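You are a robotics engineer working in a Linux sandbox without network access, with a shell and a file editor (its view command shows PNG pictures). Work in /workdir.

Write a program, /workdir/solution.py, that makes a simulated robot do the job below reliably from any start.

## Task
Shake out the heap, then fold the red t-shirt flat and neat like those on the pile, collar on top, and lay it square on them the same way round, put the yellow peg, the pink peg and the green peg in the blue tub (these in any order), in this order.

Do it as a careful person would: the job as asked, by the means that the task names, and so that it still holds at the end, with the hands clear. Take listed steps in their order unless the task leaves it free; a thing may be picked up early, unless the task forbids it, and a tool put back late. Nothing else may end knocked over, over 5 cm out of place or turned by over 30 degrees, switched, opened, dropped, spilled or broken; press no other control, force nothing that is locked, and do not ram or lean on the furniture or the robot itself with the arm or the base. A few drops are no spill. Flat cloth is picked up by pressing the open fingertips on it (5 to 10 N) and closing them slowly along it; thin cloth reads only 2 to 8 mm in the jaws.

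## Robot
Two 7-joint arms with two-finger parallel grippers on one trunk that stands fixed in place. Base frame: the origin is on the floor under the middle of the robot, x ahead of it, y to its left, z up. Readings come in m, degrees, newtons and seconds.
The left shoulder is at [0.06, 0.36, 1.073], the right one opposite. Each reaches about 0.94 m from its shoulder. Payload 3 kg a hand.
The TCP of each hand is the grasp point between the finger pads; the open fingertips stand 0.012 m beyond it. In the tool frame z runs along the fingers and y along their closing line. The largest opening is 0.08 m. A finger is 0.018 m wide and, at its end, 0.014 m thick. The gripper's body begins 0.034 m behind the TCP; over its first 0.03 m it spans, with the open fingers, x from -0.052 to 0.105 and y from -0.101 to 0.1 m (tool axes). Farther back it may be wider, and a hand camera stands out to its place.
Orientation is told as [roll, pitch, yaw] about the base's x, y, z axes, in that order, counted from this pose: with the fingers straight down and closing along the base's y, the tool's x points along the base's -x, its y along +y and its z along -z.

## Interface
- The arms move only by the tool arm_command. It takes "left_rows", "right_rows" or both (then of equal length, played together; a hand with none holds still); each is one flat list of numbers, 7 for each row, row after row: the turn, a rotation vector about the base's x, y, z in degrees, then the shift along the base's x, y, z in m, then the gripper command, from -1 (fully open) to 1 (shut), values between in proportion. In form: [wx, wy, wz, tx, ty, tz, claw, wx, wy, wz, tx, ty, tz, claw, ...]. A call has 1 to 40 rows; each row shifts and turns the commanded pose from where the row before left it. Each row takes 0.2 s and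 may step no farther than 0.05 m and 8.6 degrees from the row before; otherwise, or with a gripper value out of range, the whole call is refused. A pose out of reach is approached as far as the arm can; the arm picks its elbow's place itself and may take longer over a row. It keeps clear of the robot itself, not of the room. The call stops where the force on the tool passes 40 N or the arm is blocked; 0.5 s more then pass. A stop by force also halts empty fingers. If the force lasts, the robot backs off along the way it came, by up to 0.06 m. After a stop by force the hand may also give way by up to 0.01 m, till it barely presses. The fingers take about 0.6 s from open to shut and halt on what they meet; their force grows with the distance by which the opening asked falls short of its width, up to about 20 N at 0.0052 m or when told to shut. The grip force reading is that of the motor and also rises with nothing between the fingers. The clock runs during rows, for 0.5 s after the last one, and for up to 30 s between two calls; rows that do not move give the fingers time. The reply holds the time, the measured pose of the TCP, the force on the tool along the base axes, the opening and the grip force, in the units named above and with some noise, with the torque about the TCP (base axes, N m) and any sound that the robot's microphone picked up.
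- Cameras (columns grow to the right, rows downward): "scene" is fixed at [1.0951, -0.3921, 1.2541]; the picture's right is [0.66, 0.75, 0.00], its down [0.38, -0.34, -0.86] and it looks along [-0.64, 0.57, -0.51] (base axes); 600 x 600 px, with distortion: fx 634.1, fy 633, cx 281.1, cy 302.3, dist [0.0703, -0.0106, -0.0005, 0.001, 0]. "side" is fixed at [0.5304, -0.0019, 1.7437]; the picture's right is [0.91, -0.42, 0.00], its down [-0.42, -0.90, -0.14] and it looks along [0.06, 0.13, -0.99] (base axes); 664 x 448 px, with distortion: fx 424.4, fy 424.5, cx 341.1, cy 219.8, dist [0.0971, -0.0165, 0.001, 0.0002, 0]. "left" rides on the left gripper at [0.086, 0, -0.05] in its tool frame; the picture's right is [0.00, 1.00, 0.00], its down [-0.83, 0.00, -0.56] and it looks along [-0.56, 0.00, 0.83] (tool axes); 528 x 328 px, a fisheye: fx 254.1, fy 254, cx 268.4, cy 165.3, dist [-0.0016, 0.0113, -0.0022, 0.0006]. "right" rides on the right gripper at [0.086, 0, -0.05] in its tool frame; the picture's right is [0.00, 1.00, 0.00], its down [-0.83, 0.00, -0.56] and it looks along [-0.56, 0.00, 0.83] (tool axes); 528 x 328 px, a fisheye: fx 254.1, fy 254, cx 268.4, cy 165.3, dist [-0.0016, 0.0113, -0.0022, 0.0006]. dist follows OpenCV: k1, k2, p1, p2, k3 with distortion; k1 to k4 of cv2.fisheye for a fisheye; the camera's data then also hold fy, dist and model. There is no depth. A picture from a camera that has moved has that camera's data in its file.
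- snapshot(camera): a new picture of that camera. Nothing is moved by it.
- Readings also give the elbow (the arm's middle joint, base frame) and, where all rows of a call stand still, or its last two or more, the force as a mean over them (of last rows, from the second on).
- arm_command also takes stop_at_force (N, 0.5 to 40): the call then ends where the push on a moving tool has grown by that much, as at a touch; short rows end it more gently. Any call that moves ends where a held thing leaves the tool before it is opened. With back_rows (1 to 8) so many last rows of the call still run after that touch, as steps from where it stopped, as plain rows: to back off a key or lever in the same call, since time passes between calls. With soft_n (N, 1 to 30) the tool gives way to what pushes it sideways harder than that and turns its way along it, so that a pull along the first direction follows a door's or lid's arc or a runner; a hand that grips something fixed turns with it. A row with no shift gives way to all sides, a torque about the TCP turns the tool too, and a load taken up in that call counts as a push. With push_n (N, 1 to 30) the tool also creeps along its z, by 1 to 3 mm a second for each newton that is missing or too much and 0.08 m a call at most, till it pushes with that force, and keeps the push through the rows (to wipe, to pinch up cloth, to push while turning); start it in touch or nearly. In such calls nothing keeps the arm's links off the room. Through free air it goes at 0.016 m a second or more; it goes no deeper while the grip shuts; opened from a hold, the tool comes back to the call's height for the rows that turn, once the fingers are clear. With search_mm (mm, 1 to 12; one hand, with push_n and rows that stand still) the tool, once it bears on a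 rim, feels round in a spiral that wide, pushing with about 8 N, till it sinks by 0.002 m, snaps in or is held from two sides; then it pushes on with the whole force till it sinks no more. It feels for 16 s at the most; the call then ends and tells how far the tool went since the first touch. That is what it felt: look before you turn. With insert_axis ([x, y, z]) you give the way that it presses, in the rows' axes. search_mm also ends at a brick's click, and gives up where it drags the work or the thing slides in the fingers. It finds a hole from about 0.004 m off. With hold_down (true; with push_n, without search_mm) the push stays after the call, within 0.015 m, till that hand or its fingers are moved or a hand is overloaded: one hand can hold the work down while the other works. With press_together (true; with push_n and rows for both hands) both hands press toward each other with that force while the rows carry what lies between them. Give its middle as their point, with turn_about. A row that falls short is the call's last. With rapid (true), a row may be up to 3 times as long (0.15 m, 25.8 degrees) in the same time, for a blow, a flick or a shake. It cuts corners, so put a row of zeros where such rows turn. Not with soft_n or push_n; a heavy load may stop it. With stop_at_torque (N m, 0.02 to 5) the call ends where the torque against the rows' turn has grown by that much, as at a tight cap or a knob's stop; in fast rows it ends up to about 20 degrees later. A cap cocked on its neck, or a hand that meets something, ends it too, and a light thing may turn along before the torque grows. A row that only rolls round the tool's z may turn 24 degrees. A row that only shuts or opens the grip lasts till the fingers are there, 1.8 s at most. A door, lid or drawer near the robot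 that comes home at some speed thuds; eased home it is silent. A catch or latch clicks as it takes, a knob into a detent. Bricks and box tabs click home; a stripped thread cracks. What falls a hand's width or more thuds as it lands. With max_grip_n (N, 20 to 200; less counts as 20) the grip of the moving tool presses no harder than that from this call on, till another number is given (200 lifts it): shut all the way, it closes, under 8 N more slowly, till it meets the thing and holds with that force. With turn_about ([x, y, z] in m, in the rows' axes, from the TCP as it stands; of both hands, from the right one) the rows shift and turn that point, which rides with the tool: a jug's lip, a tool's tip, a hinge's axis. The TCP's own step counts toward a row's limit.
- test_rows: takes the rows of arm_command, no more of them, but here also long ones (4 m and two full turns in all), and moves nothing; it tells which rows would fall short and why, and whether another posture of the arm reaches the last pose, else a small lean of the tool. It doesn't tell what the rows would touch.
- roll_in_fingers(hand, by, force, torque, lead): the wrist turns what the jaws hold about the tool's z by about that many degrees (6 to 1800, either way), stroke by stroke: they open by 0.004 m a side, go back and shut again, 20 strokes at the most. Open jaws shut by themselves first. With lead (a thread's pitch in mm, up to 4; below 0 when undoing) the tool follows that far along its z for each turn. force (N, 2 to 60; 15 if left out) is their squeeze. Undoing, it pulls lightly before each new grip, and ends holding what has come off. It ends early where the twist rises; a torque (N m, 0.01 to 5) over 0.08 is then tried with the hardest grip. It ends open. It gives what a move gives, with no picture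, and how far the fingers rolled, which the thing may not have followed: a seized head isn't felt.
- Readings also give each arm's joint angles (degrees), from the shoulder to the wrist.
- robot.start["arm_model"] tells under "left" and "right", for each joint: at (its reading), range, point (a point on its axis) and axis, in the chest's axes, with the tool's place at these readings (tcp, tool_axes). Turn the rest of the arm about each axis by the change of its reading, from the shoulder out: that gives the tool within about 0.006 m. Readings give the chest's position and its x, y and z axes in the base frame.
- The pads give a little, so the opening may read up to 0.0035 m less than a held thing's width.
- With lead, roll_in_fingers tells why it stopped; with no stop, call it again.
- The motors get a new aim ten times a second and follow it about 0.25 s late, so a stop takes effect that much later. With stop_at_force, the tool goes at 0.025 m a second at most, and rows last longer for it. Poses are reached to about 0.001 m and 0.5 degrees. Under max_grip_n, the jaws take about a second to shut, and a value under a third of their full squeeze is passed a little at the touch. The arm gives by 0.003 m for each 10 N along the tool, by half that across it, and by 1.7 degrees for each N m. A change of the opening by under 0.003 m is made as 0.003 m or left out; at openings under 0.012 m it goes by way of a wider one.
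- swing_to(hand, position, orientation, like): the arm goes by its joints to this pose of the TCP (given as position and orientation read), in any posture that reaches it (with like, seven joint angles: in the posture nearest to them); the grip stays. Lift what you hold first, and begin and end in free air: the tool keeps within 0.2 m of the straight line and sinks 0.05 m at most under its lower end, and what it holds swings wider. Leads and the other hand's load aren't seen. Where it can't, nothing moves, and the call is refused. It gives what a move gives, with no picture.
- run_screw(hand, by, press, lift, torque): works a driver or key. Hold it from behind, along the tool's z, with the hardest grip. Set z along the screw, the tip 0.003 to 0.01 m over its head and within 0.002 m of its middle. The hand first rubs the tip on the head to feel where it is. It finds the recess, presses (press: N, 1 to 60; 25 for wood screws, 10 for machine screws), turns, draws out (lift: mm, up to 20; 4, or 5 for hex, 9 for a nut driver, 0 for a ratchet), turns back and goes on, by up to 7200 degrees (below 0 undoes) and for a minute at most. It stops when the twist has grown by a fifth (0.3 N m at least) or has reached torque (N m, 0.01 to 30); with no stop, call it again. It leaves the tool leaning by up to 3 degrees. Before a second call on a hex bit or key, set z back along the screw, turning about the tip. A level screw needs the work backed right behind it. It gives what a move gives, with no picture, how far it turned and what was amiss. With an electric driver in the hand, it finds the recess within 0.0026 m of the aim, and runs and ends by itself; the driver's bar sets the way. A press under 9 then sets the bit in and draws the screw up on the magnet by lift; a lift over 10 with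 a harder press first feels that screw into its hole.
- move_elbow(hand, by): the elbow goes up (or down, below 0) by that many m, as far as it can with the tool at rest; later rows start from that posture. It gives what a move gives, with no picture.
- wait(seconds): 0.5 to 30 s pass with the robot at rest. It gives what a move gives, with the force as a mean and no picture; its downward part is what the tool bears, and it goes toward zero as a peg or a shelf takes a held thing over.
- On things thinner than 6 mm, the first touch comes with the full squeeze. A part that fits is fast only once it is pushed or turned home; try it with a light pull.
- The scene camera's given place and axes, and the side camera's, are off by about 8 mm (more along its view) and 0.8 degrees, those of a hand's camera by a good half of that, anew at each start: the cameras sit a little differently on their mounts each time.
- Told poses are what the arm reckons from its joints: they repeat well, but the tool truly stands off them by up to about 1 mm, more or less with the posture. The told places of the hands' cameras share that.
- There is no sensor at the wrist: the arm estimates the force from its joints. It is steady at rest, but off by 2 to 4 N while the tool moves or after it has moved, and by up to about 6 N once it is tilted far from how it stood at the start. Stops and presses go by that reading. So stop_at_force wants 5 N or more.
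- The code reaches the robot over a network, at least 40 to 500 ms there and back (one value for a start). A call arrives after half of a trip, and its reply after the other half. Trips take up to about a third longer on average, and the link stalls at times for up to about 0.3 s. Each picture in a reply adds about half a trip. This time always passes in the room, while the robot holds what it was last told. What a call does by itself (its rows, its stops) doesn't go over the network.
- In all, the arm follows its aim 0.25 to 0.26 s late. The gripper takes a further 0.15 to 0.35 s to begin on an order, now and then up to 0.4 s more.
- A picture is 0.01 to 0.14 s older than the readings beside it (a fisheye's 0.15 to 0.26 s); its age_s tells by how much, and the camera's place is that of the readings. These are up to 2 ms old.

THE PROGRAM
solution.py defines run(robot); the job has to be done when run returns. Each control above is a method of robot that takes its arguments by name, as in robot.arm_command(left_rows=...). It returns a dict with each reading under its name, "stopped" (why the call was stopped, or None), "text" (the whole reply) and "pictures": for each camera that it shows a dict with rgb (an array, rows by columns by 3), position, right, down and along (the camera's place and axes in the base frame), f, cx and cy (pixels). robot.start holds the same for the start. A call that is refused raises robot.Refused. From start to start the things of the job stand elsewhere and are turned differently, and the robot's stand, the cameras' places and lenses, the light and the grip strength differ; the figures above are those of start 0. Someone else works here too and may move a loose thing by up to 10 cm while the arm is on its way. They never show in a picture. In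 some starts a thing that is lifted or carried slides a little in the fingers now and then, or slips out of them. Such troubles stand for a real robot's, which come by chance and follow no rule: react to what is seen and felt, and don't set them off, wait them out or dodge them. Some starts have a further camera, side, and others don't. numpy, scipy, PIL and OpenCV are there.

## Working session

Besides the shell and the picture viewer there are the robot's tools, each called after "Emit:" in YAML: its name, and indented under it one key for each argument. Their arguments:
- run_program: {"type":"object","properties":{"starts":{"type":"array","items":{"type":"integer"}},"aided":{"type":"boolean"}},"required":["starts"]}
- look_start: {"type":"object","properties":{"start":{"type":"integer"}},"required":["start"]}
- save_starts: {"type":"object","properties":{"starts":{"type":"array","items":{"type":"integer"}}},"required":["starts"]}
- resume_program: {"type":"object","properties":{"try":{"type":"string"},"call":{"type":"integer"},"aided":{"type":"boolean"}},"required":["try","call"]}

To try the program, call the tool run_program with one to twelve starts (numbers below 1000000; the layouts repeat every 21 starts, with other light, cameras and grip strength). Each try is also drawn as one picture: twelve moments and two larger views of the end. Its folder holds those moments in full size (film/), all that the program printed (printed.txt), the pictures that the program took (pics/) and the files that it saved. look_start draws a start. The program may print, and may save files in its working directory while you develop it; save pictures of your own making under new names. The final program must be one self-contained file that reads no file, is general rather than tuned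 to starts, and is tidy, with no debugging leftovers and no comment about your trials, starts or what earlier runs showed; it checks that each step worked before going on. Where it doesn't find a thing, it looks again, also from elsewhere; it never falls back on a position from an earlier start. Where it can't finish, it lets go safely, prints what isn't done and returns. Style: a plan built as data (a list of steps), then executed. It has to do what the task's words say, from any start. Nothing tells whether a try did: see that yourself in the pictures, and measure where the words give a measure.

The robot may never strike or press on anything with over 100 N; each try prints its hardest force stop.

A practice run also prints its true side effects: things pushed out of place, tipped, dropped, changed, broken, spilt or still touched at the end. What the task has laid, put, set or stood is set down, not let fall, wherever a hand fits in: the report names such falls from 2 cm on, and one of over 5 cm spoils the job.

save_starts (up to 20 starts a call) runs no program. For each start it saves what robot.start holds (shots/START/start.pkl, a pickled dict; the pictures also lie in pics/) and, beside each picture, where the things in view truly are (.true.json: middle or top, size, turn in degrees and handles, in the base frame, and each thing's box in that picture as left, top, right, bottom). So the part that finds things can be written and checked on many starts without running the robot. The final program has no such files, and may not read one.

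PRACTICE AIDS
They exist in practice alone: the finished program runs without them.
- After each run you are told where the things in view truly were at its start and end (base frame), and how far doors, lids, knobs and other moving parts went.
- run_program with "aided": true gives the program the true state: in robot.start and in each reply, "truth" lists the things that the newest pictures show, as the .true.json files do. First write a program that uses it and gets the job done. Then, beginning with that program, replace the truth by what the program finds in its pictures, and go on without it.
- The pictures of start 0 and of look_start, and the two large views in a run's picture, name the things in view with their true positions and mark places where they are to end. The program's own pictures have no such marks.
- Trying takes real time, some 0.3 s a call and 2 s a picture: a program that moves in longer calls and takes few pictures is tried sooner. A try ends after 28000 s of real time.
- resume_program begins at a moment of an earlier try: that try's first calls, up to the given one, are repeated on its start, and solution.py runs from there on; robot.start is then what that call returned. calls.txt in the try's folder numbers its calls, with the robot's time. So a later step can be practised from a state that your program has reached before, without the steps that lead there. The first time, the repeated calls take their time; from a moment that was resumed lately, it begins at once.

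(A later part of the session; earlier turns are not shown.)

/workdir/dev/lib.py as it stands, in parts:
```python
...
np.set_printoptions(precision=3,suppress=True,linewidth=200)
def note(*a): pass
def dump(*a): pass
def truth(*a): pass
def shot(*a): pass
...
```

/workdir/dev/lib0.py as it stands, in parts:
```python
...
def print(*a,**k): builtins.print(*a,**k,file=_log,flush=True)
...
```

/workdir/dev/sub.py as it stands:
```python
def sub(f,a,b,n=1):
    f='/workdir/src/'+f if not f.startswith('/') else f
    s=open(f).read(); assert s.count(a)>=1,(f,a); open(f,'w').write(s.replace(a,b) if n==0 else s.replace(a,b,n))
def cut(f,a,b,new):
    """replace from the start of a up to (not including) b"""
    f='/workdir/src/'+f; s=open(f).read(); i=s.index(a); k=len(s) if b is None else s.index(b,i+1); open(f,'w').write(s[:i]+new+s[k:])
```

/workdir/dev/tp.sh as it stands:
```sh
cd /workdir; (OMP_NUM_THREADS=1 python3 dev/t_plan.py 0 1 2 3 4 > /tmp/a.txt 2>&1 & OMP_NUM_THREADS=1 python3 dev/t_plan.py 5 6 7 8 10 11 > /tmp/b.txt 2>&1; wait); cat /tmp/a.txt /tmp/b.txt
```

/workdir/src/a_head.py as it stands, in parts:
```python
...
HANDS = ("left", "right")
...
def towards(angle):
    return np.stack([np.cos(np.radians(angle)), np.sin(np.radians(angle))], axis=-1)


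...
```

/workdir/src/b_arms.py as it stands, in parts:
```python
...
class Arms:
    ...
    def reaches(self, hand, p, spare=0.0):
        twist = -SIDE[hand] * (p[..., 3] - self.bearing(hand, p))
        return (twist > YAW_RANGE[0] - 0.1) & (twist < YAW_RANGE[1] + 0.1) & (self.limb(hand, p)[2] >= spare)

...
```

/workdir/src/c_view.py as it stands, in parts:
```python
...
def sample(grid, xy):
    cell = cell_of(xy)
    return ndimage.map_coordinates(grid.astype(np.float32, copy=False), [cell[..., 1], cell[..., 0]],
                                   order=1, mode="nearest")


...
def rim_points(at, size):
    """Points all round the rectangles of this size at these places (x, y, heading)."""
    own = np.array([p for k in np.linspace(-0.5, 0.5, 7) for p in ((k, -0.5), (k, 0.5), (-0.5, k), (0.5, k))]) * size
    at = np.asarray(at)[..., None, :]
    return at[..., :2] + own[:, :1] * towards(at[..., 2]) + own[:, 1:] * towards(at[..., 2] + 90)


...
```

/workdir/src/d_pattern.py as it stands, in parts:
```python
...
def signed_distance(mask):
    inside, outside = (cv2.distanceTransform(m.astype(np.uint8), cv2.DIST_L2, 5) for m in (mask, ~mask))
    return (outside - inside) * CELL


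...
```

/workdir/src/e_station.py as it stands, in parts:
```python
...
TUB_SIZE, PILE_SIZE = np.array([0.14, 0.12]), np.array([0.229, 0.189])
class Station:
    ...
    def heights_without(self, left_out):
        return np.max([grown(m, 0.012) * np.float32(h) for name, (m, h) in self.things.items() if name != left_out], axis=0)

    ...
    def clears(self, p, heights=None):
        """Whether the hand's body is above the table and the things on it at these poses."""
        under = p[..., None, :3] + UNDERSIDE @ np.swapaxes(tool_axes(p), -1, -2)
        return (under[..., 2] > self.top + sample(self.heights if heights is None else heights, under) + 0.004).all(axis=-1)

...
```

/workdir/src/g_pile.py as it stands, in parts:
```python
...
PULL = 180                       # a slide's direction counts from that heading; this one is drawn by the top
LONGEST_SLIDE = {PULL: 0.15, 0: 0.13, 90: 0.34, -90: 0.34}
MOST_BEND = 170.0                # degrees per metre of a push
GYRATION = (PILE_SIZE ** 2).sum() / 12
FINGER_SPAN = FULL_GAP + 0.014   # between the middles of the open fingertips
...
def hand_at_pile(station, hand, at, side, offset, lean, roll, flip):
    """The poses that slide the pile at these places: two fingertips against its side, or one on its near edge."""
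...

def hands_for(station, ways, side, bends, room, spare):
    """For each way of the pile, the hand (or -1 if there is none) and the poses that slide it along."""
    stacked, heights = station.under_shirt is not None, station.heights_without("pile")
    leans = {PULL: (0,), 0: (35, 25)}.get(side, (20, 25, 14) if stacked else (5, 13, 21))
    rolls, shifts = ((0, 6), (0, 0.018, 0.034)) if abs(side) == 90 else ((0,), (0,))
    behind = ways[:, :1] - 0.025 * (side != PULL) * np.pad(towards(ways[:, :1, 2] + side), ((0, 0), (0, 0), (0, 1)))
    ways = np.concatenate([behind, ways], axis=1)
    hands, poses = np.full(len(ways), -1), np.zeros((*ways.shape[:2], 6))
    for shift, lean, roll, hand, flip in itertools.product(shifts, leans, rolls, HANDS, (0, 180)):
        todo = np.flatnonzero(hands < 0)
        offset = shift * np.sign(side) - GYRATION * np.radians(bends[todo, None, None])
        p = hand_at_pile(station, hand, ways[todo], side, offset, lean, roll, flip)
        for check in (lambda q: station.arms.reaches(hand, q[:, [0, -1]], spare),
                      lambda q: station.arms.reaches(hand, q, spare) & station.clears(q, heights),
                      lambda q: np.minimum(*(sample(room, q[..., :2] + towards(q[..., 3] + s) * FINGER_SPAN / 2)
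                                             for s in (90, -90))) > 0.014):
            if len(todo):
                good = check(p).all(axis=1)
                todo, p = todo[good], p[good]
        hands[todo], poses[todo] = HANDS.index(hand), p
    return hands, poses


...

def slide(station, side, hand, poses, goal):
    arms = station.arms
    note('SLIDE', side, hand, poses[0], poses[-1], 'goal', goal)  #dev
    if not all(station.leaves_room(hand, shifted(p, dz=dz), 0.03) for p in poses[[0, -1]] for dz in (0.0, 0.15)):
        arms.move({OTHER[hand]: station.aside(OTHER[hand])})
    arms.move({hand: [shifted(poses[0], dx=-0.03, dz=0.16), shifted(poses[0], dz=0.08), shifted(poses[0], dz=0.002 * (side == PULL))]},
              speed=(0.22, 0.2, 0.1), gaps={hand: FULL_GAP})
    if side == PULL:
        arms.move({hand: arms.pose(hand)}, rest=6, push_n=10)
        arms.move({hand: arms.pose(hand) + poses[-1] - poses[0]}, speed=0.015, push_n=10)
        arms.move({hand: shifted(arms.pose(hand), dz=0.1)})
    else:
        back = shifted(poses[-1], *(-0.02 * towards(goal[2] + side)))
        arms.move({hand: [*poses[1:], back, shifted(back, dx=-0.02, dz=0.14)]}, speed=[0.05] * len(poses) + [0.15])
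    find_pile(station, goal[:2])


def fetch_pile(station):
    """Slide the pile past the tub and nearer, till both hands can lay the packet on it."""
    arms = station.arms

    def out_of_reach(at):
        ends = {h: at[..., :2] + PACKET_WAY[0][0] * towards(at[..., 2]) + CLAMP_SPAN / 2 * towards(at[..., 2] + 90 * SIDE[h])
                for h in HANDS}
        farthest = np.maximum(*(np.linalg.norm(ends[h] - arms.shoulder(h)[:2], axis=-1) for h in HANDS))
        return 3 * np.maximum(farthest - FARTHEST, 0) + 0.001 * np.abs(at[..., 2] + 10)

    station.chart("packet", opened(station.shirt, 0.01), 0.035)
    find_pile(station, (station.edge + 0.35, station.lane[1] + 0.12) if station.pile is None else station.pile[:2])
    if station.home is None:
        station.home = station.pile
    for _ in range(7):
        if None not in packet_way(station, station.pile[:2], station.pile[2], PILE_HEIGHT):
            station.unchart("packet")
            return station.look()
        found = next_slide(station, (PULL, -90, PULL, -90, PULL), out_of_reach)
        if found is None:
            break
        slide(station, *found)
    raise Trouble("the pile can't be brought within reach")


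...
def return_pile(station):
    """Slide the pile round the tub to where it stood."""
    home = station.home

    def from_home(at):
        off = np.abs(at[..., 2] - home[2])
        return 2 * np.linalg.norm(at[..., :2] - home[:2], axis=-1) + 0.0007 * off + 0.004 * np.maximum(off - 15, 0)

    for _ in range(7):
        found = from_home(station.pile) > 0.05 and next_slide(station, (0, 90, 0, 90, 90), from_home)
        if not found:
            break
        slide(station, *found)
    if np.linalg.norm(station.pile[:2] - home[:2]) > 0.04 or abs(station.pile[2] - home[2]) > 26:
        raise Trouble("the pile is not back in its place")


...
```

```bash
cd /workdir && python3 - <<'EOF'
exec(open('/workdir/dev/sub.py').read())
f='g_pile.py'
cut(f,'def hands_for','def slide(station','''def grips_along(station, ways, side, bends, room, spare=0.0):
    """Yields, best first, a hand, its poses along these ways of the pile, and for how many places they will do."""
    stacked, heights = station.under_shirt is not None, station.heights_without("pile")
    leans = {PULL: (0,), 0: (35, 25)}.get(side, (20, 25, 14) if stacked else (5, 13, 21))
    rolls, shifts = ((0, 6), (0, 0.018, 0.034)) if abs(side) == 90 else ((0,), (0, 0.02, -0.02)[:1 + 2 * (side == 0)])
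    behind = ways[:, :1] - 0.022 * (side != PULL) * np.pad(towards(ways[:, :1, 2] + side), ((0, 0), (0, 0), (0, 1)))
    ways = np.concatenate([behind, ways], axis=1)
    for shift, lean, roll, hand, flip in itertools.product(shifts, leans, rolls, HANDS, (0, 180)):
        offset = shift * np.sign(side or 1) - GYRATION * np.radians(bends[:, None, None])
        poses = hand_at_pile(station, hand, ways, side, offset, lean, roll, flip)
        going, counts = np.arange(len(ways)), np.zeros(len(ways), int)
        for part in np.split(np.arange(ways.shape[1]), (1, 5, 11)):
            p = poses[going][:, part]
            if p.size:
                fingers = np.minimum(*(sample(room, p[..., :2] + towards(p[..., 3] + s) * FINGER_SPAN / 2) for s in (90, -90)))
                good = station.arms.reaches(hand, p, spare) & station.clears(p, heights) & (fingers > 0.014)
                counts[going] += good.cumprod(axis=1).sum(axis=1)
                going = going[good.all(axis=1)]
        yield hand, poses, counts - 1


def next_slide(station, sides, miss, count=300):
    """The first slide (side, hand, poses, place reached) of the series that best lessens miss(place); or None.

    The series grow as a tree: for each of the sides in turn, arcs start from the places reached so far.
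    """
    rng = np.random.default_rng(0)
    room = signed_distance(np.any([mask for name, (mask, _) in station.things.items() if name != "pile"], axis=0))
    least_room = min(sample(room, rim_points(station.pile, PILE_SIZE)).min() - 0.003, 0.008)
    places, costs, firsts = station.pile[None], np.zeros(1), [None]
    for side in sides:
        order = costs.argsort()
        spread_out = order[np.unique(np.round(places[order] / (0.015, 0.015, 4)), axis=0, return_index=True)[1]]
        weights = np.exp(-(costs + miss(places))[spread_out] / 0.25)
        parents = rng.choice(spread_out, count, p=weights / weights.sum())
        parents[:count // 6] = 0
        bends = rng.uniform(-MOST_BEND, MOST_BEND, count) * rng.random(count) ** 0.5 * (side != PULL)
        lengths = np.arange(0, LONGEST_SLIDE[side], SLIDE_STEP)
        turned = bends[:, None] * lengths
        chords = (lengths * np.sinc(turned / 360))[..., None] * towards(places[parents, 2:] + turned / 2 + side)
        ways = places[parents, None] + np.dstack([chords, turned])
        clear = (sample(room, rim_points(ways, PILE_SIZE)).min(axis=2) > least_room) & (np.abs(ways[..., 2]) < 33)
        counts = np.max([n for _, _, n in grips_along(station, ways, side, bends, room, 0.003 * (parents > 0)[:, None])], axis=0)
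        i, k = np.nonzero(clear.cumprod(axis=1) * (np.arange(len(lengths)) < counts[:, None]) * (lengths > 0))
        firsts += [firsts[parents[a]] or (side, ways[a:a + 1, :b + 1], bends[a:a + 1]) for a, b in zip(i, k)]
        costs = np.append(costs, costs[parents[i]] + 0.015 + 0.02 * lengths[k] + 0.0001 * np.abs(turned[i, k]))
        places = np.vstack([places, ways[i, k]])
    best = (costs + miss(places)).argmin()
    note('SERIES', len(places), places[best], costs[best], miss(places[best]))  #dev
    if firsts[best] is None:
        return None
    side, way, bend = firsts[best]
    return next((side, hand, poses[0], way[0, -1]) for hand, poses, n in grips_along(station, way, side, bend, room)
                if n[0] == way.shape[1])


''')
sub(f,'MOST_BEND =','SLIDE_STEP = 0.015\nMOST_BEND =')
sub(f,"LONGEST_SLIDE = {PULL: 0.15, 0: 0.13, 90: 0.34, -90: 0.34}","LONGEST_SLIDE = {PULL: 0.16, 0: 0.14, 90: 0.34, -90: 0.34}")
sub(f,"(0, 90, 0, 90, 90)","(0, 90, 0, 90, 90, 90)")
sub(f,"(PULL, -90, PULL, -90, PULL)","(PULL, -90, -90, PULL, -90, PULL)")
sub('/workdir/dev/t_plan.py',"rng=np","def note(*a):\n    if a[0]=='SERIES': print('      ',*a)\nrng=np")
EOF
bash dev/tp.sh
```

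```text
0 lane [-0.356  0.124] home [0.889 0.19  5.711] strip L/R [ 0.691 -0.116] None
   packet -0.236 [ 0.659 -0.236] 0.7s
Traceback (most recent call last):
  File "/workdir/dev/t_plan.py", line 33, in <module>
    fetch_pile(st); print('   fetched',st.pile,None not in packet_way(st,st.pile[:2],st.pile[2],PILE_HEIGHT),'%.1fs'%(time.time()-t0))
    ~~~~~~~~~~^^^^
  File "/workdir/src/g_pile.py", line 162, in fetch_pile
    found = next_slide(station, (PULL, -90, -90, PULL, -90, PULL), out_of_reach)
  File "/workdir/src/g_pile.py", line 113, in next_slide
    counts = np.max([n for _, _, n in grips_along(station, ways, side, bends, room, 0.003 * (parents > 0)[:, None])], axis=0)
                                      ~~~~~~~~~~~^^^^^^^^^^^^^^^^^^^^^^^^^^^^^^^^^^^^^^^^^^^^^^^^^^^^^^^^^^^^^^^^^^
  File "/workdir/src/g_pile.py", line 86, in grips_along
    good = station.arms.reaches(hand, p, spare) & station.clears(p, heights) & (fingers > 0.014)
           ~~~~~~~~~~~~~~~~~~~~^^^^^^^^^^^^^^^^
  File "/workdir/src/b_arms.py", line 54, in reaches
    return (twist > YAW_RANGE[0] - 0.1) & (twist < YAW_RANGE[1] + 0.1) & (self.limb(hand, p)[2] >= spare)
                                                                          ^^^^^^^^^^^^^^^^^^^^^^^^^^^^^^
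ValueError: operands could not be broadcast together with shapes (35,4) (300,1) 
5 lane [-0.238  0.22 ] home [0.881 0.389 0.   ] strip L/R [ 0.691 -0.009] [ 0.691 -0.009]
   packet -0.123 [ 0.659 -0.123] 0.5s
Traceback (most recent call last):
  File "/workdir/dev/t_plan.py", line 33, in <module>
    fetch_pile(st); print('   fetched',st.pile,None not in packet_way(st,st.pile[:2],st.pile[2],PILE_HEIGHT),'%.1fs'%(time.time()-t0))
    ~~~~~~~~~~^^^^
  File "/workdir/src/g_pile.py", line 162, in fetch_pile
    found = next_slide(station, (PULL, -90, -90, PULL, -90, PULL), out_of_reach)
  File "/workdir/src/g_pile.py", line 113, in next_slide
    counts = np.max([n for _, _, n in grips_along(station, ways, side, bends, room, 0.003 * (parents > 0)[:, None])], axis=0)
                                      ~~~~~~~~~~~^^^^^^^^^^^^^^^^^^^^^^^^^^^^^^^^^^^^^^^^^^^^^^^^^^^^^^^^^^^^^^^^^^
  File "/workdir/src/g_pile.py", line 86, in grips_along
    good = station.arms.reaches(hand, p, spare) & station.clears(p, heights) & (fingers > 0.014)
           ~~~~~~~~~~~~~~~~~~~~^^^^^^^^^^^^^^^^
  File "/workdir/src/b_arms.py", line 54, in reaches
    return (twist > YAW_RANGE[0] - 0.1) & (twist < YAW_RANGE[1] + 0.1) & (self.limb(hand, p)[2] >= spare)
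                                                                          ^^^^^^^^^^^^^^^^^^^^^^^^^^^^^^
ValueError: operands could not be broadcast together with shapes (12,4) (300,1) 
```

```bash
cd /workdir && python3 - <<'EOF'
exec(open('/workdir/dev/sub.py').read())
f='g_pile.py'
sub(f,"room, spare=0.0):","room, spare):")
sub(f,"reaches(hand, p, spare) &","reaches(hand, p, spare[going, None]) &")
sub(f,"0.003 * (parents > 0)[:, None])","0.003 * (parents > 0))")
sub(f,"grips_along(station, way, side, bend, room)","grips_along(station, way, side, bend, room, np.zeros(1))")
EOF
bash dev/tp.sh
```

```text
0 lane [-0.356  0.124] home [0.889 0.19  5.711] strip L/R [ 0.691 -0.116] None
   packet -0.236 [ 0.659 -0.236] 0.6s
       SERIES 3759 [ 0.762  0.027 11.631] 0.06629201247661011 0.021630717989672945
    slide -90 left [  0.85   0.31   0.76 -84.29   7.26 -12.34] -> [ 0.901  0.101 10.084]
       SERIES 2628 [ 0.764  0.03  11.765] 0.049018538641434635 0.021764709174264145
    slide 180 left [  0.81   0.09   0.79 -79.42  11.8    2.2 ] -> [ 0.873  0.098 10.579]
       SERIES 3273 [0.773 0.029 7.767] 0.0336481736974549 0.017767147643914735
    slide -90 left [  0.83   0.23   0.77 -78.75   9.98 -19.43] -> [0.877 0.043 7.767]
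       SERIES 4160 [0.771 0.03  8.314] 0.0171 0.018314006238193847
    slide 180 left [  0.79   0.03   0.79 -81.69  11.87   1.74] -> [0.771 0.03  8.314]
   fetched [0.773 0.03  9.134] True 7.2s
       SERIES 3372 [ 0.928  0.085 19.38 ] 0.035650184972287564 0.23353245580439985
    slide 0 left [   0.63   -0.01    0.76 -170.87   34.56    5.56] -> [ 0.872  0.062 26.008]
       SERIES 3220 [ 0.925  0.084 20.697] 0.01665881040741419 0.23307343765343028
    slide 0 left [   0.73    0.      0.76 -154.71   31.65   14.95] -> [ 0.925  0.084 20.697]
       SERIES 1608 [ 0.927  0.085 20.258] 0.0 0.23406761319856967
   TROUBLE the pile is not back in its place
1 lane [-0.342  0.172] home [0.842 0.232 5.711] strip L/R [ 0.685 -0.085] None
   packet -0.188 [ 0.653 -0.188] 0.4s
       SERIES 9463 [  0.777   0.064 -10.013] 0.03637235550046477 1.2961304238785942e-05
    slide -90 left [  0.81   0.36   0.77 -84.29   8.06 -20.3 ] -> [  0.836   0.053 -10.013]
       SERIES 8786 [  0.788   0.06  -10.001] 0.0159 4.1091245183242365e-05
    slide 180 left [   0.74    0.07    0.79 -100.     11.82   -2.08] -> [  0.788   0.06  -10.001]
   fetched [ 0.787  0.065 -8.491] True 4.7s
       SERIES 7911 [ 0.842  0.239 -7.755] 0.049273549137987975 0.022341197905133475
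    slide 0 left [   0.63    0.07    0.76 -188.49   34.62   -5.17] -> [ 0.817  0.061 -8.484]
       SERIES 9590 [ 0.84   0.23  -5.842] 0.035046546825403625 0.01498670581476727
    slide 90 right [ 0.78 -0.07  0.77 81.25  9.73 23.8 ] -> [  0.827   0.156 -14.527]
       SERIES 13802 [ 0.841  0.23  -9.168] 0.01700332107414116 0.01617359053236503
    slide 90 left [   0.78    0.03    0.76 -104.2     9.25   12.1 ] -> [ 0.841  0.23  -9.168]
   home [  0.007  -0.007 -15.445] 13.4s
2 lane [-0.404  0.16 ] home [  0.87    0.238 -19.44 ] strip L/R [ 0.689 -0.122] None
   packet -0.2 [ 0.657 -0.2  ] 0.6s
       SERIES 5613 [  0.788   0.108 -22.273] 0.03388326549926296 0.012272687951614004
    slide 180 left [   0.79    0.27    0.79 -109.44   11.32   -3.99] -> [  0.842   0.248 -19.44 ]
       SERIES 6996 [  0.792   0.081 -19.213] 0.018676802985205625 0.009213467752476256
    slide -90 left [   0.86    0.38    0.76 -108.45    4.11   -6.64] -> [  0.792   0.081 -19.213]
   fetched [  0.79    0.074 -18.962] True 5.9s
       SERIES 16119 [  0.868   0.236 -32.481] 0.01995189516138051 0.016109548955790948
    slide 90 left [   0.74   -0.04    0.76 -108.96   10.22   11.29] -> [  0.868   0.236 -32.481]
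   home [ -0.002  -0.008 -14.066] 10.5s
3 lane [-0.334  0.216] home [ 0.885  0.27  -6.34 ] strip L/R [ 0.683 -0.059] [ 0.683 -0.034]
   packet -0.144 [ 0.651 -0.144] 0.3s
       SERIES 5528 [ 0.751  0.112 -3.041] 0.03602995754199821 0.006959388347228268
    slide -90 left [  0.86   0.4    0.76 -96.34   5.41  -5.63] -> [ 0.871  0.106 -3.041]
       SERIES 8061 [ 0.751  0.108 -3.188] 0.0174 0.0068119833954499425
    slide 180 left [  0.78   0.11   0.79 -93.19  11.98  -0.67] -> [ 0.751  0.108 -3.188]
   fetched [ 0.751  0.109 -3.947] True 3.8s
       SERIES 3381 [  0.873   0.266 -20.655] 0.05250999242727352 0.0345452383112538
    slide 0 left [ 0.6   0.09  0.76 -3.95 24.94 -1.72] -> [ 0.841  0.105 -0.251]
       SERIES 6432 [  0.874   0.27  -19.955] 0.03531850371575457 0.029856195014334726
    slide 90 right [ 0.79 -0.02  0.77 90.23  5.9  25.02] -> [  0.851   0.183 -10.808]
       SERIES 11770 [  0.873   0.273 -21.294] 0.017773399872466247 0.03474985546078788
    slide 90 left [   0.79    0.07    0.76 -101.56    9.89   18.39] -> [  0.873   0.273 -21.294]
   home [ -0.008  -0.002 -13.583] 11.1s
4 lane [-0.346  0.196] home [ 0.867  0.262 12.529] strip L/R [ 0.687 -0.075] [ 0.687 -0.029]
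   packet -0.164 [ 0.655 -0.164] 0.5s
       SERIES 10086 [0.736 0.109 1.904] 0.03706250382760382 0.011903770317711802
    slide -90 left [  0.82   0.38   0.76 -77.47   6.94  -3.58] -> [0.886 0.114 1.904]
       SERIES 8900 [0.736 0.105 1.433] 0.018 0.01143292110976153
    slide 180 left [  0.8    0.11   0.79 -88.57  12.     0.3 ] -> [0.736 0.105 1.433]
   fetched [ 0.736  0.106 -0.04 ] True 5.0s
       SERIES 5417 [ 0.841  0.272 -2.33 ] 0.05240126177584952 0.06521576185618456
    slide 0 left [   0.58    0.08    0.76 -180.04   35.     -0.02] -> [0.826 0.108 2.003]
       SERIES 8045 [ 0.838  0.272 -2.478] 0.035297324862873077 0.07320565507064025
    slide 90 right [ 0.77 -0.02  0.76 91.3   5.54 20.13] -> [  0.829   0.198 -10.574]
       SERIES 16279 [ 0.84   0.275 -2.372] 0.01756760384212404 0.07062217517874964
    slide 90 left [   0.79    0.08    0.76 -103.05   10.36   18.13] -> [ 0.84   0.275 -2.372]
       SERIES 13666 [ 0.841  0.28  -2.818] 0.0 0.07542741579645115
   home [ -0.026   0.018 -15.347] 17.2s
5 lane [-0.238  0.22 ] home [0.881 0.389 0.   ] strip L/R [ 0.691 -0.009] [ 0.691 -0.009]
   packet -0.123 [ 0.659 -0.123] 0.5s
       SERIES 9920 [ 0.742  0.107 -1.455] 0.038545502997545784 0.008544970024542117
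    slide -90 left [  0.85   0.52   0.76 -90.     6.    -5.  ] -> [ 0.877  0.104 -1.455]
       SERIES 6508 [ 0.758  0.082 -2.105] 0.03311456148389411 0.00789501079987608
    slide -90 left [  0.85   0.24   0.76 -90.96   5.78 -13.1 ] -> [ 0.878  0.077 -2.105]
       SERIES 9001 [ 0.753  0.084 -1.435] 0.0174 0.008564572658422098
    slide 180 left [  0.78   0.08   0.79 -91.44  12.    -0.3 ] -> [ 0.753  0.084 -1.435]
   fetched [ 0.751  0.086 -0.889] True 6.8s
       SERIES 8121 [  0.886   0.394 -10.766] 0.05449092279670304 0.021649514056663925
    slide 0 left [   0.6     0.07    0.76 -180.89   35.     -0.54] -> [ 0.826  0.085 -0.873]
       SERIES 9407 [ 0.878  0.395 -4.513] 0.03902113976405664 0.017240807006538173
    slide 90 right [ 0.78 -0.05  0.77 89.95  6.02 24.99] -> [  0.843   0.204 -15.888]
       SERIES 14705 [ 0.881  0.394 -7.421] 0.01981901507339224 0.01434533264764488
    slide 90 left [ 0.79  0.08  0.76 73.39 11.47 17.45] -> [ 0.881  0.394 -7.421]
   home [ 0.002  0.005 -7.86 ] 17.5s
6 lane [-0.358  0.146] home [0.877 0.258 2.726] strip L/R [ 0.685 -0.106] None
   packet -0.214 [ 0.653 -0.184] 1.0s
       SERIES 10736 [ 0.773  0.038 -2.299] 0.03710253770765471 0.007700932699758973
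    slide -90 left [  0.84   0.39   0.77 -87.27   6.99 -20.69] -> [ 0.878  0.033 -2.299]
       SERIES 8375 [ 0.77   0.037 -2.287] 0.0171 0.007713145970536487
    slide 180 left [  0.79   0.04   0.79 -92.29  11.99  -0.48] -> [ 0.77   0.037 -2.287]
   fetched [ 0.769  0.042 -0.777] True 6.3s
       SERIES 8553 [  0.878   0.264 -13.248] 0.05284781381678514 0.026994061556862257
    slide 0 left [   0.62    0.02    0.76 -180.78   35.     -0.47] -> [0.844 0.043 2.226]
       SERIES 9383 [ 0.871  0.256 -9.067] 0.03735580402071798 0.02151522501801066
    slide 90 right [ 0.79 -0.1   0.77 91.96  5.14 25.19] -> [  0.853   0.183 -17.83 ]
       SERIES 12937 [  0.871   0.256 -12.255] 0.017024952817638987 0.023178983807789086
    slide 90 left [ 0.8   0.06  0.76 72.5   9.93 11.55] -> [  0.871   0.256 -12.255]
   home [  0.002  -0.007 -15.547] 16.2s
7 lane [-0.314  0.246] home [ 0.864  0.338 19.654] strip L/R [ 0.689 -0.034] [ 0.689 -0.006]
   packet -0.125 [ 0.657 -0.125] 0.5s
       SERIES 8286 [0.722 0.116 9.941] 0.053771284207797136 0.019940981774567705
    slide -90 left [  0.79   0.45   0.77 -70.35  12.71 -17.76] -> [0.914 0.15  9.941]
       SERIES 6672 [ 0.716  0.113 10.936] 0.034199999999999994 0.020935576833132095
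    slide 180 left [  0.83   0.14   0.79 -79.06  11.78   2.28] -> [ 0.834  0.136 10.936]
       SERIES 5892 [ 0.728  0.109 11.187] 0.0171 0.02118677394946621
    slide 180 left [  0.74   0.11   0.79 -78.81  11.77   2.33] -> [ 0.728  0.109 11.187]
   fetched [ 0.729  0.104 10.162] True 6.2s
       SERIES 6459 [0.854 0.336 3.047] 0.07010189045060376 0.03955505062917096
    slide 0 left [   0.58    0.07    0.76 -169.84   34.45    6.18] -> [ 0.833  0.112 -0.995]
       SERIES 8614 [0.86  0.346 0.888] 0.03737844812181856 0.04585292898938311
    slide 90 right [ 0.78 -0.02  0.77 88.86  6.5  24.88] -> [  0.844   0.198 -13.02 ]
       SERIES 14022 [0.859 0.346 3.031] 0.019681022254876616 0.03749686126647536
    slide 90 left [   0.79    0.08    0.76 -103.78    9.16   12.17] -> [0.859 0.346 3.031]
   home [ -0.003   0.012 -16.141] 14.3s
8 lane [-0.302  0.232] home [  0.853   0.301 -15.945] strip L/R [ 0.689 -0.035] [ 0.689 -0.014]
   packet -0.128 [ 0.657 -0.128] 0.5s
       SERIES 6058 [  0.792   0.069 -12.973] 0.03509728834031923 0.0029725130201474956
    slide -90 left [   0.85    0.43    0.76 -105.95    4.4    -6.46] -> [  0.833   0.229 -15.645]
       SERIES 6765 [  0.789   0.072 -12.006] 0.018739063279557426 0.00200618203909443
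    slide -90 left [   0.86    0.35    0.76 -106.4     4.34   -6.49] -> [  0.789   0.072 -12.006]
   fetched [  0.792   0.067 -10.634] True 5.8s
       SERIES 11536 [  0.853   0.3   -18.488] 0.02058532502400594 0.004544224061689367
    slide 90 left [   0.73   -0.05    0.76 -100.63    8.48   12.65] -> [  0.853   0.3   -18.488]
   home [-0.    -0.006 -3.013] 10.0s
10 lane [-0.236  0.252] home [0.876 0.326 6.582] strip L/R [0.687 0.008] [0.687 0.008]
   packet -0.121 [ 0.655 -0.121] 0.4s
       SERIES 8442 [0.742 0.097 1.557] 0.038002537707654716 0.011556567865927186
    slide -90 left [  0.83   0.45   0.76 -83.42   7.45 -12.23] -> [0.892 0.101 1.557]
       SERIES 7988 [0.742 0.102 0.083] 0.018 0.010083285678515718
    slide 180 left [  0.8    0.1    0.79 -89.92  12.     0.02] -> [0.742 0.102 0.083]
   fetched [ 0.738  0.103 -0.617] True 4.5s
       SERIES 8001 [ 0.875  0.333 -7.932] 0.053813379262123366 0.02370432641257391
    slide 0 left [   0.59    0.11    0.76 -180.62   35.     -0.38] -> [ 0.828  0.097 -6.598]
       SERIES 7824 [  0.876   0.32  -10.404] 0.03537948340288685 0.030619625004787147
    slide 90 right [ 0.79 -0.03  0.77 80.93  9.87 23.74] -> [  0.838   0.145 -14.135]
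       SERIES 12891 [ 0.875  0.326 -8.447] 0.019213408301981448 0.013739563158410486
    slide 90 left [   0.78    0.03    0.76 -104.58   10.84   17.85] -> [ 0.875  0.326 -8.447]
   home [ -0.005   0.003 -14.649] 13.8s
11 lane [-0.374  0.156] home [ 0.844  0.219 -3.576] strip L/R [ 0.691 -0.109] None
   packet -0.204 [ 0.659 -0.204] 0.5s
       SERIES 9944 [  0.777   0.033 -10.169] 0.03545931362682886 0.00016946836057379856
    slide -90 left [  0.84   0.35   0.76 -93.58   5.68  -5.36] -> [  0.821   0.025 -10.169]
       SERIES 7843 [  0.781   0.034 -12.392] 0.0159 0.002392195771157116
    slide 180 left [   0.74    0.04    0.79 -102.39   11.72   -2.58] -> [  0.781   0.034 -12.392]
   fetched [  0.78    0.032 -11.229] True 6.2s
       SERIES 12061 [  0.842   0.217 -16.047] 0.03579354503195681 0.015447926550477912
    slide 90 right [ 0.74 -0.09  0.76 78.77  3.89 19.62] -> [  0.807   0.118 -23.106]
       SERIES 16162 [  0.844   0.225 -10.772] 0.018812686451287593 0.01755707437386834
    slide 90 left [   0.75   -0.      0.76 -114.9    11.34   10.17] -> [  0.844   0.225 -10.772]
   home [ 0.003  0.009 -8.156] 15.7s
```

```bash
cd /workdir && ls && wc -l src/*.py dev/*.py && cat mk.sh
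```

```text
__pycache__
dev
mk.sh
old
pics
runs
shots
solution.py
src
start0
    79 src/a_head.py
   157 src/b_arms.py
   200 src/c_view.py
    83 src/d_pattern.py
   147 src/e_station.py
   379 src/f_cloth.py
   232 src/g_pile.py
   133 src/h_pegs.py
    59 src/z_plan.py
    42 dev/devlog.py
    11 dev/e1.py
    36 dev/e10.py
    35 dev/e11.py
    17 dev/e12.py
    15 dev/e13.py
    14 dev/e14.py
    23 dev/e15.py
    14 dev/e16.py
    22 dev/e17.py
    14 dev/e18.py
    28 dev/e19.py
    17 dev/e2.py
    19 dev/e20.py
    23 dev/e3.py
    26 dev/e4.py
    25 dev/e5.py
   134 dev/e6.py
    29 dev/e7.py
    28 dev/e8.py
    20 dev/e9.py
    11 dev/f1.py
    24 dev/fake.py
    13 dev/fake2.py
    20 dev/fold.py
   109 dev/job6.py
    24 dev/kin.py
    27 dev/lib.py
   107 dev/lib0.py
    14 dev/mont.py
    14 dev/pile.py
    51 dev/pile2.py
    12 dev/strip.py
     6 dev/sub.py
    10 dev/t_bask.py
     9 dev/t_edge.py
     9 dev/t_fit.py
    15 dev/t_lay.py
    12 dev/t_lie.py
    15 dev/t_peg.py
    12 dev/t_pile.py
    35 dev/t_plan.py
    16 dev/t_spine.py
    54 dev/three.py
    16 dev/two.py
  2696 total
#!/bin/bash
# mk.sh [extra dev files]  -> dev build;  mk.sh final -> tidy build
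cd /workdir
if [ "$1" = final ]; then cat src/*.py | grep -v '#dev$' > solution.py; else cat src/*.py dev/devlog.py "$@" > solution.py; fi
python3 -m py_compile solution.py
```

```bash
cd /workdir && cat src/a_head.py src/b_arms.py
```

```text
"""Shake out a t-shirt, fold it, lay it on the pile, and put three pegs in a tub.

All places are in the table's frame: the base frame turned about z, so that x
runs from the near edge into the table and y along that edge to the left.
A pose is [x, y, z, yaw, lean_x, lean_y] in m and degrees: yaw is the heading in
which the hand's camera faces, and the fingers lean from straight down towards
(lean_x, lean_y).
"""
import collections
import contextlib
import functools
import itertools

import cv2
import numpy as np
from scipy import ndimage, optimize
from scipy.spatial.transform import Rotation

HANDS = ("left", "right")
OTHER = {"left": "right", "right": "left"}
SIDE = {"left": 1, "right": -1}
UP = np.array([0.0, 0.0, 1.0])
FINGERS_DOWN = np.diag([-1.0, 1.0, -1.0])
FULL_GAP = 0.08
TIP = 0.012                      # the fingertips stand this far beyond the TCP


class Trouble(Exception):
    """A step did not work out."""


# ------------------------------------------------------------------ geometry

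def heading(v):
    v = np.asarray(v)
    return np.degrees(np.arctan2(v[..., 1], v[..., 0]))


def towards(angle):
    return np.stack([np.cos(np.radians(angle)), np.sin(np.radians(angle))], axis=-1)


def dot(a, b):
    return (a * b).sum(axis=-1, keepdims=True)


def unit(v):
    v = np.asarray(v, float)
    return v / np.sqrt(np.maximum(dot(v, v), 1e-18))


def wrap(angle, about=0.0, period=360.0):
    return (angle - about + period / 2) % period - period / 2 + about


def turn(angle):
    c, s = towards(angle)
    return np.array([[c, -s, 0.0], [s, c, 0.0], [0.0, 0.0, 1.0]])


def pose(xy, z, yaw, lean=(0.0, 0.0)):
    p = np.empty(np.shape(xy)[:-1] + (6,))
    p[..., :2], p[..., 2], p[..., 3], p[..., 4:] = xy, z, yaw, lean
    return p


def shifted(p, dx=0.0, dy=0.0, dz=0.0):
    return p + np.array([dx, dy, dz, 0.0, 0.0, 0.0])


def at_height(p, z):
    return shifted(p, dz=z - p[2])


def tool_axes(p):
    poses = np.reshape(p, (-1, 6))
    lean = Rotation.from_rotvec(poses[:, [5, 4, 3]] * (1, -1, 0), degrees=True)
    yaw = Rotation.from_rotvec(poses[:, [5, 4, 3]] * (0, 0, 1), degrees=True)
    return ((lean * yaw).as_matrix() @ FINGERS_DOWN).reshape(np.shape(p)[:-1] + (3, 3))

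# ---------------------------------------------------------------------- arms

UPPER_ARM, FOREARM, WRIST_TO_TCP, WRIST_OFFSET = 0.3266, 0.3928, 0.207, 0.088
FOREARM_KINK = np.radians(12.1)
ARM_RADIUS, ARM_MARGIN = 0.065, 0.035
STRETCH = 0.708                  # shoulder to wrist, a little short of straight
YAW_RANGE = (-95.0, 185.0)       # of the right hand against its arm; the left is mirrored
# Balls (x, y, z, radius in tool axes) that cover the hand, and the corners of its underside.
HAND_BALLS = np.array([[0, y, -0.07, 0.04] for y in (-0.07, 0, 0.07)]
                      + [[0.086, 0, -0.06, 0.03], [-0.035, 0, -0.06, 0.025], [0, 0, -0.01, 0.025]]
                      + [[0, 0, z, 0.06] for z in (-0.14, -0.2, -0.25)])
UNDERSIDE = np.array([[x, y, -0.034] for x in (-0.03, 0.03) for y in (-0.1, -0.05, 0.05, 0.1)]
                     + [[x, y, -0.034] for x in (-0.052, 0.105) for y in (-0.025, 0.025)])


class Arms:
    """Both arms: what they can reach, and moves along lists of poses."""

    def __init__(self, robot):
        self.robot = robot
        self.last = robot.start
        self.frame = 0.0
        self.gap = {h: FULL_GAP if self.last[h + "_finger_gap"] > 0.02 else 0.0 for h in HANDS}

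    # -- model

    def shoulder(self, hand):
        return turn(-self.frame) @ np.array([0.06, 0.36 * SIDE[hand], 1.073])

    def bearing(self, hand, xy):
        return heading(np.asarray(xy)[..., :2] - self.shoulder(hand)[:2])

    def limb(self, hand, p):
        """Elbow and wrist at these poses, with the elbow up, and the reach to spare."""
        shoulder, z = self.shoulder(hand), tool_axes(p)[..., 2]
        flange = p[..., :3] - WRIST_TO_TCP * z
        forearm = flange - shoulder
        for _ in range(3):
            wrist = flange - WRIST_OFFSET * unit(forearm - z * dot(forearm, z))
            span = wrist - shoulder
            out, needed = unit(span * (1 - UP)), np.sqrt(dot(span, span))
            length = np.minimum(needed, UPPER_ARM + FOREARM - 1e-3)
            rise = np.arctan2(span[..., 2:], dot(span, out)) + np.arccos(np.clip(
                (UPPER_ARM ** 2 + length ** 2 - FOREARM ** 2) / (2 * UPPER_ARM * length), -1, 1))
            elbow = shoulder + UPPER_ARM * (out * np.cos(rise) + UP * np.sin(rise))
            slope = np.arctan2((wrist - elbow)[..., 2:], dot(wrist - elbow, out)) - FOREARM_KINK
            bent = out * np.cos(slope) + UP * np.sin(slope)
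            forearm = np.where(dot(bent, z) > 0.95, forearm, bent)
        return elbow, wrist, STRETCH - needed[..., 0]

    def reaches(self, hand, p, spare=0.0):
        twist = -SIDE[hand] * (p[..., 3] - self.bearing(hand, p))
        return (twist > YAW_RANGE[0] - 0.1) & (twist < YAW_RANGE[1] + 0.1) & (self.limb(hand, p)[2] >= spare)

    def balls(self, hand, p):
        """Balls that cover the hand and, in the last six, the forearm."""
        elbow, wrist, _ = self.limb(hand, p)
        arm = [[*(wrist + (elbow - wrist) * t), ARM_RADIUS] for t in np.linspace(0, 1, 6)]
        centres = p[:3] + HAND_BALLS[:, :3] @ tool_axes(p).T
        return np.vstack([np.column_stack([centres, HAND_BALLS[:, 3]]), arm])

    def room_between(self, poses):
        """How much nearer the arms could come before the robot holds them apart."""
        a, b = (self.balls(h, poses[h]) for h in HANDS)
        a[-6:, 3] += ARM_MARGIN
        b[-6:, 3] += ARM_MARGIN
        return (np.linalg.norm(a[:, None, :3] - b[:, :3], axis=2) - a[:, None, 3] - b[:, 3]).min()

    def leaning(self, hand, xy, z, yaw, least=0.0, besides=(0.0, 0.0), out=None):
        """The pose that reaches this place with the least lean outward (or to the heading out)."""
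        leans = np.arange(least, 71.0, 2.5)[:, None] * towards(self.bearing(hand, xy) if out is None else out)
        poses = pose(np.broadcast_to(xy, leans.shape), z, yaw, leans + besides)
        spare = self.limb(hand, poses)[2]
        return poses[np.minimum(spare, 0.0).argmax()]

    def unwound(self, hand, xy, yaw):
        """The same heading, counted from the middle of the wrist's range."""
        return wrap(yaw, self.bearing(hand, xy) - SIDE[hand] * np.mean(YAW_RANGE))

    def yaw_within_range(self, hand, xy, yaw):
        bearing = self.bearing(hand, xy)
        return bearing - SIDE[hand] * np.clip(-SIDE[hand] * (self.unwound(hand, xy, yaw) - bearing), *YAW_RANGE)

    # -- readings

    def pose(self, hand):
        back = turn(-self.frame)
        xyz = back @ self.last[hand + "_position"]
        tilt = back @ Rotation.from_euler("xyz", self.last[hand + "_orientation"], degrees=True).as_matrix()
        z = -tilt[:, 2]
        lean = unit(z[:2]) * np.degrees(np.arccos(np.clip(-z[2], -1, 1)))
        upright = Rotation.from_rotvec([-lean[1], lean[0], 0.0], degrees=True).as_matrix() @ tilt
        return pose(xyz, xyz[2], self.unwound(hand, xyz, heading(upright[:, 0])), lean)

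    def opening(self, hand):
        return self.last[hand + "_finger_gap"]

    # -- moves

    def _send(self, rows, **options):
        self.last = self.robot.arm_command(
            **{h + "_rows": [float(x) for x in np.ravel(r)] for h, r in rows.items()}, **options)
        return self.last["stopped"]

    def move(self, ways, speed=0.22, gaps=None, rest=0, **options):
        """Move the hands together through their lists of poses (speed in m/s).

        gaps gives the openings to take on the way. Returns whether a touch that was
        asked for ended the move; any other stop, or falling short, is a Trouble.
        """
        ways = {h: [self.pose(h), *np.atleast_2d(w)] for h, w in ways.items()}
        legs = len(next(iter(ways.values()))) - 1
        speeds = np.broadcast_to(speed, legs)
        most_turn = 24.0 if options.get("rapid") else 8.0
        paths = {h: [w[0]] for h, w in ways.items()}
        for i in range(legs):
            steps = [w[i + 1] - w[i] for w in ways.values()]
            count = max(1, *(int(np.ceil(max(np.linalg.norm(s[:3]) / (speeds[i] * 0.2),
                                             (abs(s[3]) + np.hypot(s[4], s[5])) / most_turn) - 1e-6))
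                             for s in steps))
            for h, w in ways.items():
                paths[h] += [w[i] + (w[i + 1] - w[i]) * (k + 1) / count for k in range(count)]
        self.gap.update(gaps or {})
        rows, forth = {}, turn(self.frame)
        for h, path in paths.items():
            path += [path[-1]] * rest
            rows[h] = [[*forth @ Rotation.from_matrix(tool_axes(b) @ tool_axes(a).T).as_rotvec(degrees=True),
                        *forth @ (b[:3] - a[:3]), 1 - 2 * self.gap[h] / FULL_GAP]
                       for a, b in zip(path, path[1:])]
        for first in range(0, len(next(iter(rows.values()))), 40):
            stopped = self._send({h: r[first:first + 40] for h, r in rows.items()}, **options)
            if stopped and "as much as was asked" in stopped:
                return True
            if stopped:
                raise Trouble(stopped)
        for h, w in ways.items():
            if "push_n" not in options and np.linalg.norm(self.pose(h)[:3] - w[-1][:3]) > 0.02:
                raise Trouble(f"the {h} hand fell short of {w[-1].round(3)} at {self.pose(h).round(3)}")
        return False

    def feel(self, hand, p, speed=0.012):
        """Go gently towards a pose till something is touched; returns how much of the way is left."""
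        self.move({hand: p}, speed=speed, stop_at_force=6)
        return np.linalg.norm(self.pose(hand)[:3] - p[:3])

    def jaws(self, gaps, wait_rows=0, **options):
        """Set the openings with the hands at rest, after wait_rows rows as they are."""
        rows = {h: [[0] * 6 + [1 - 2 * g / FULL_GAP] for g in [self.gap[h]] * wait_rows + [gap]]
                for h, gap in gaps.items()}
        self.gap.update(gaps)
        return self._send(rows, **options)

    def shake(self, hands, strokes=3, depth=0.11):
        self.move({h: [shifted(self.pose(h), dz=dz) for dz in (-depth, 0.0) * strokes] for h in hands},
                  speed=0.7, rest=2, rapid=True)
```

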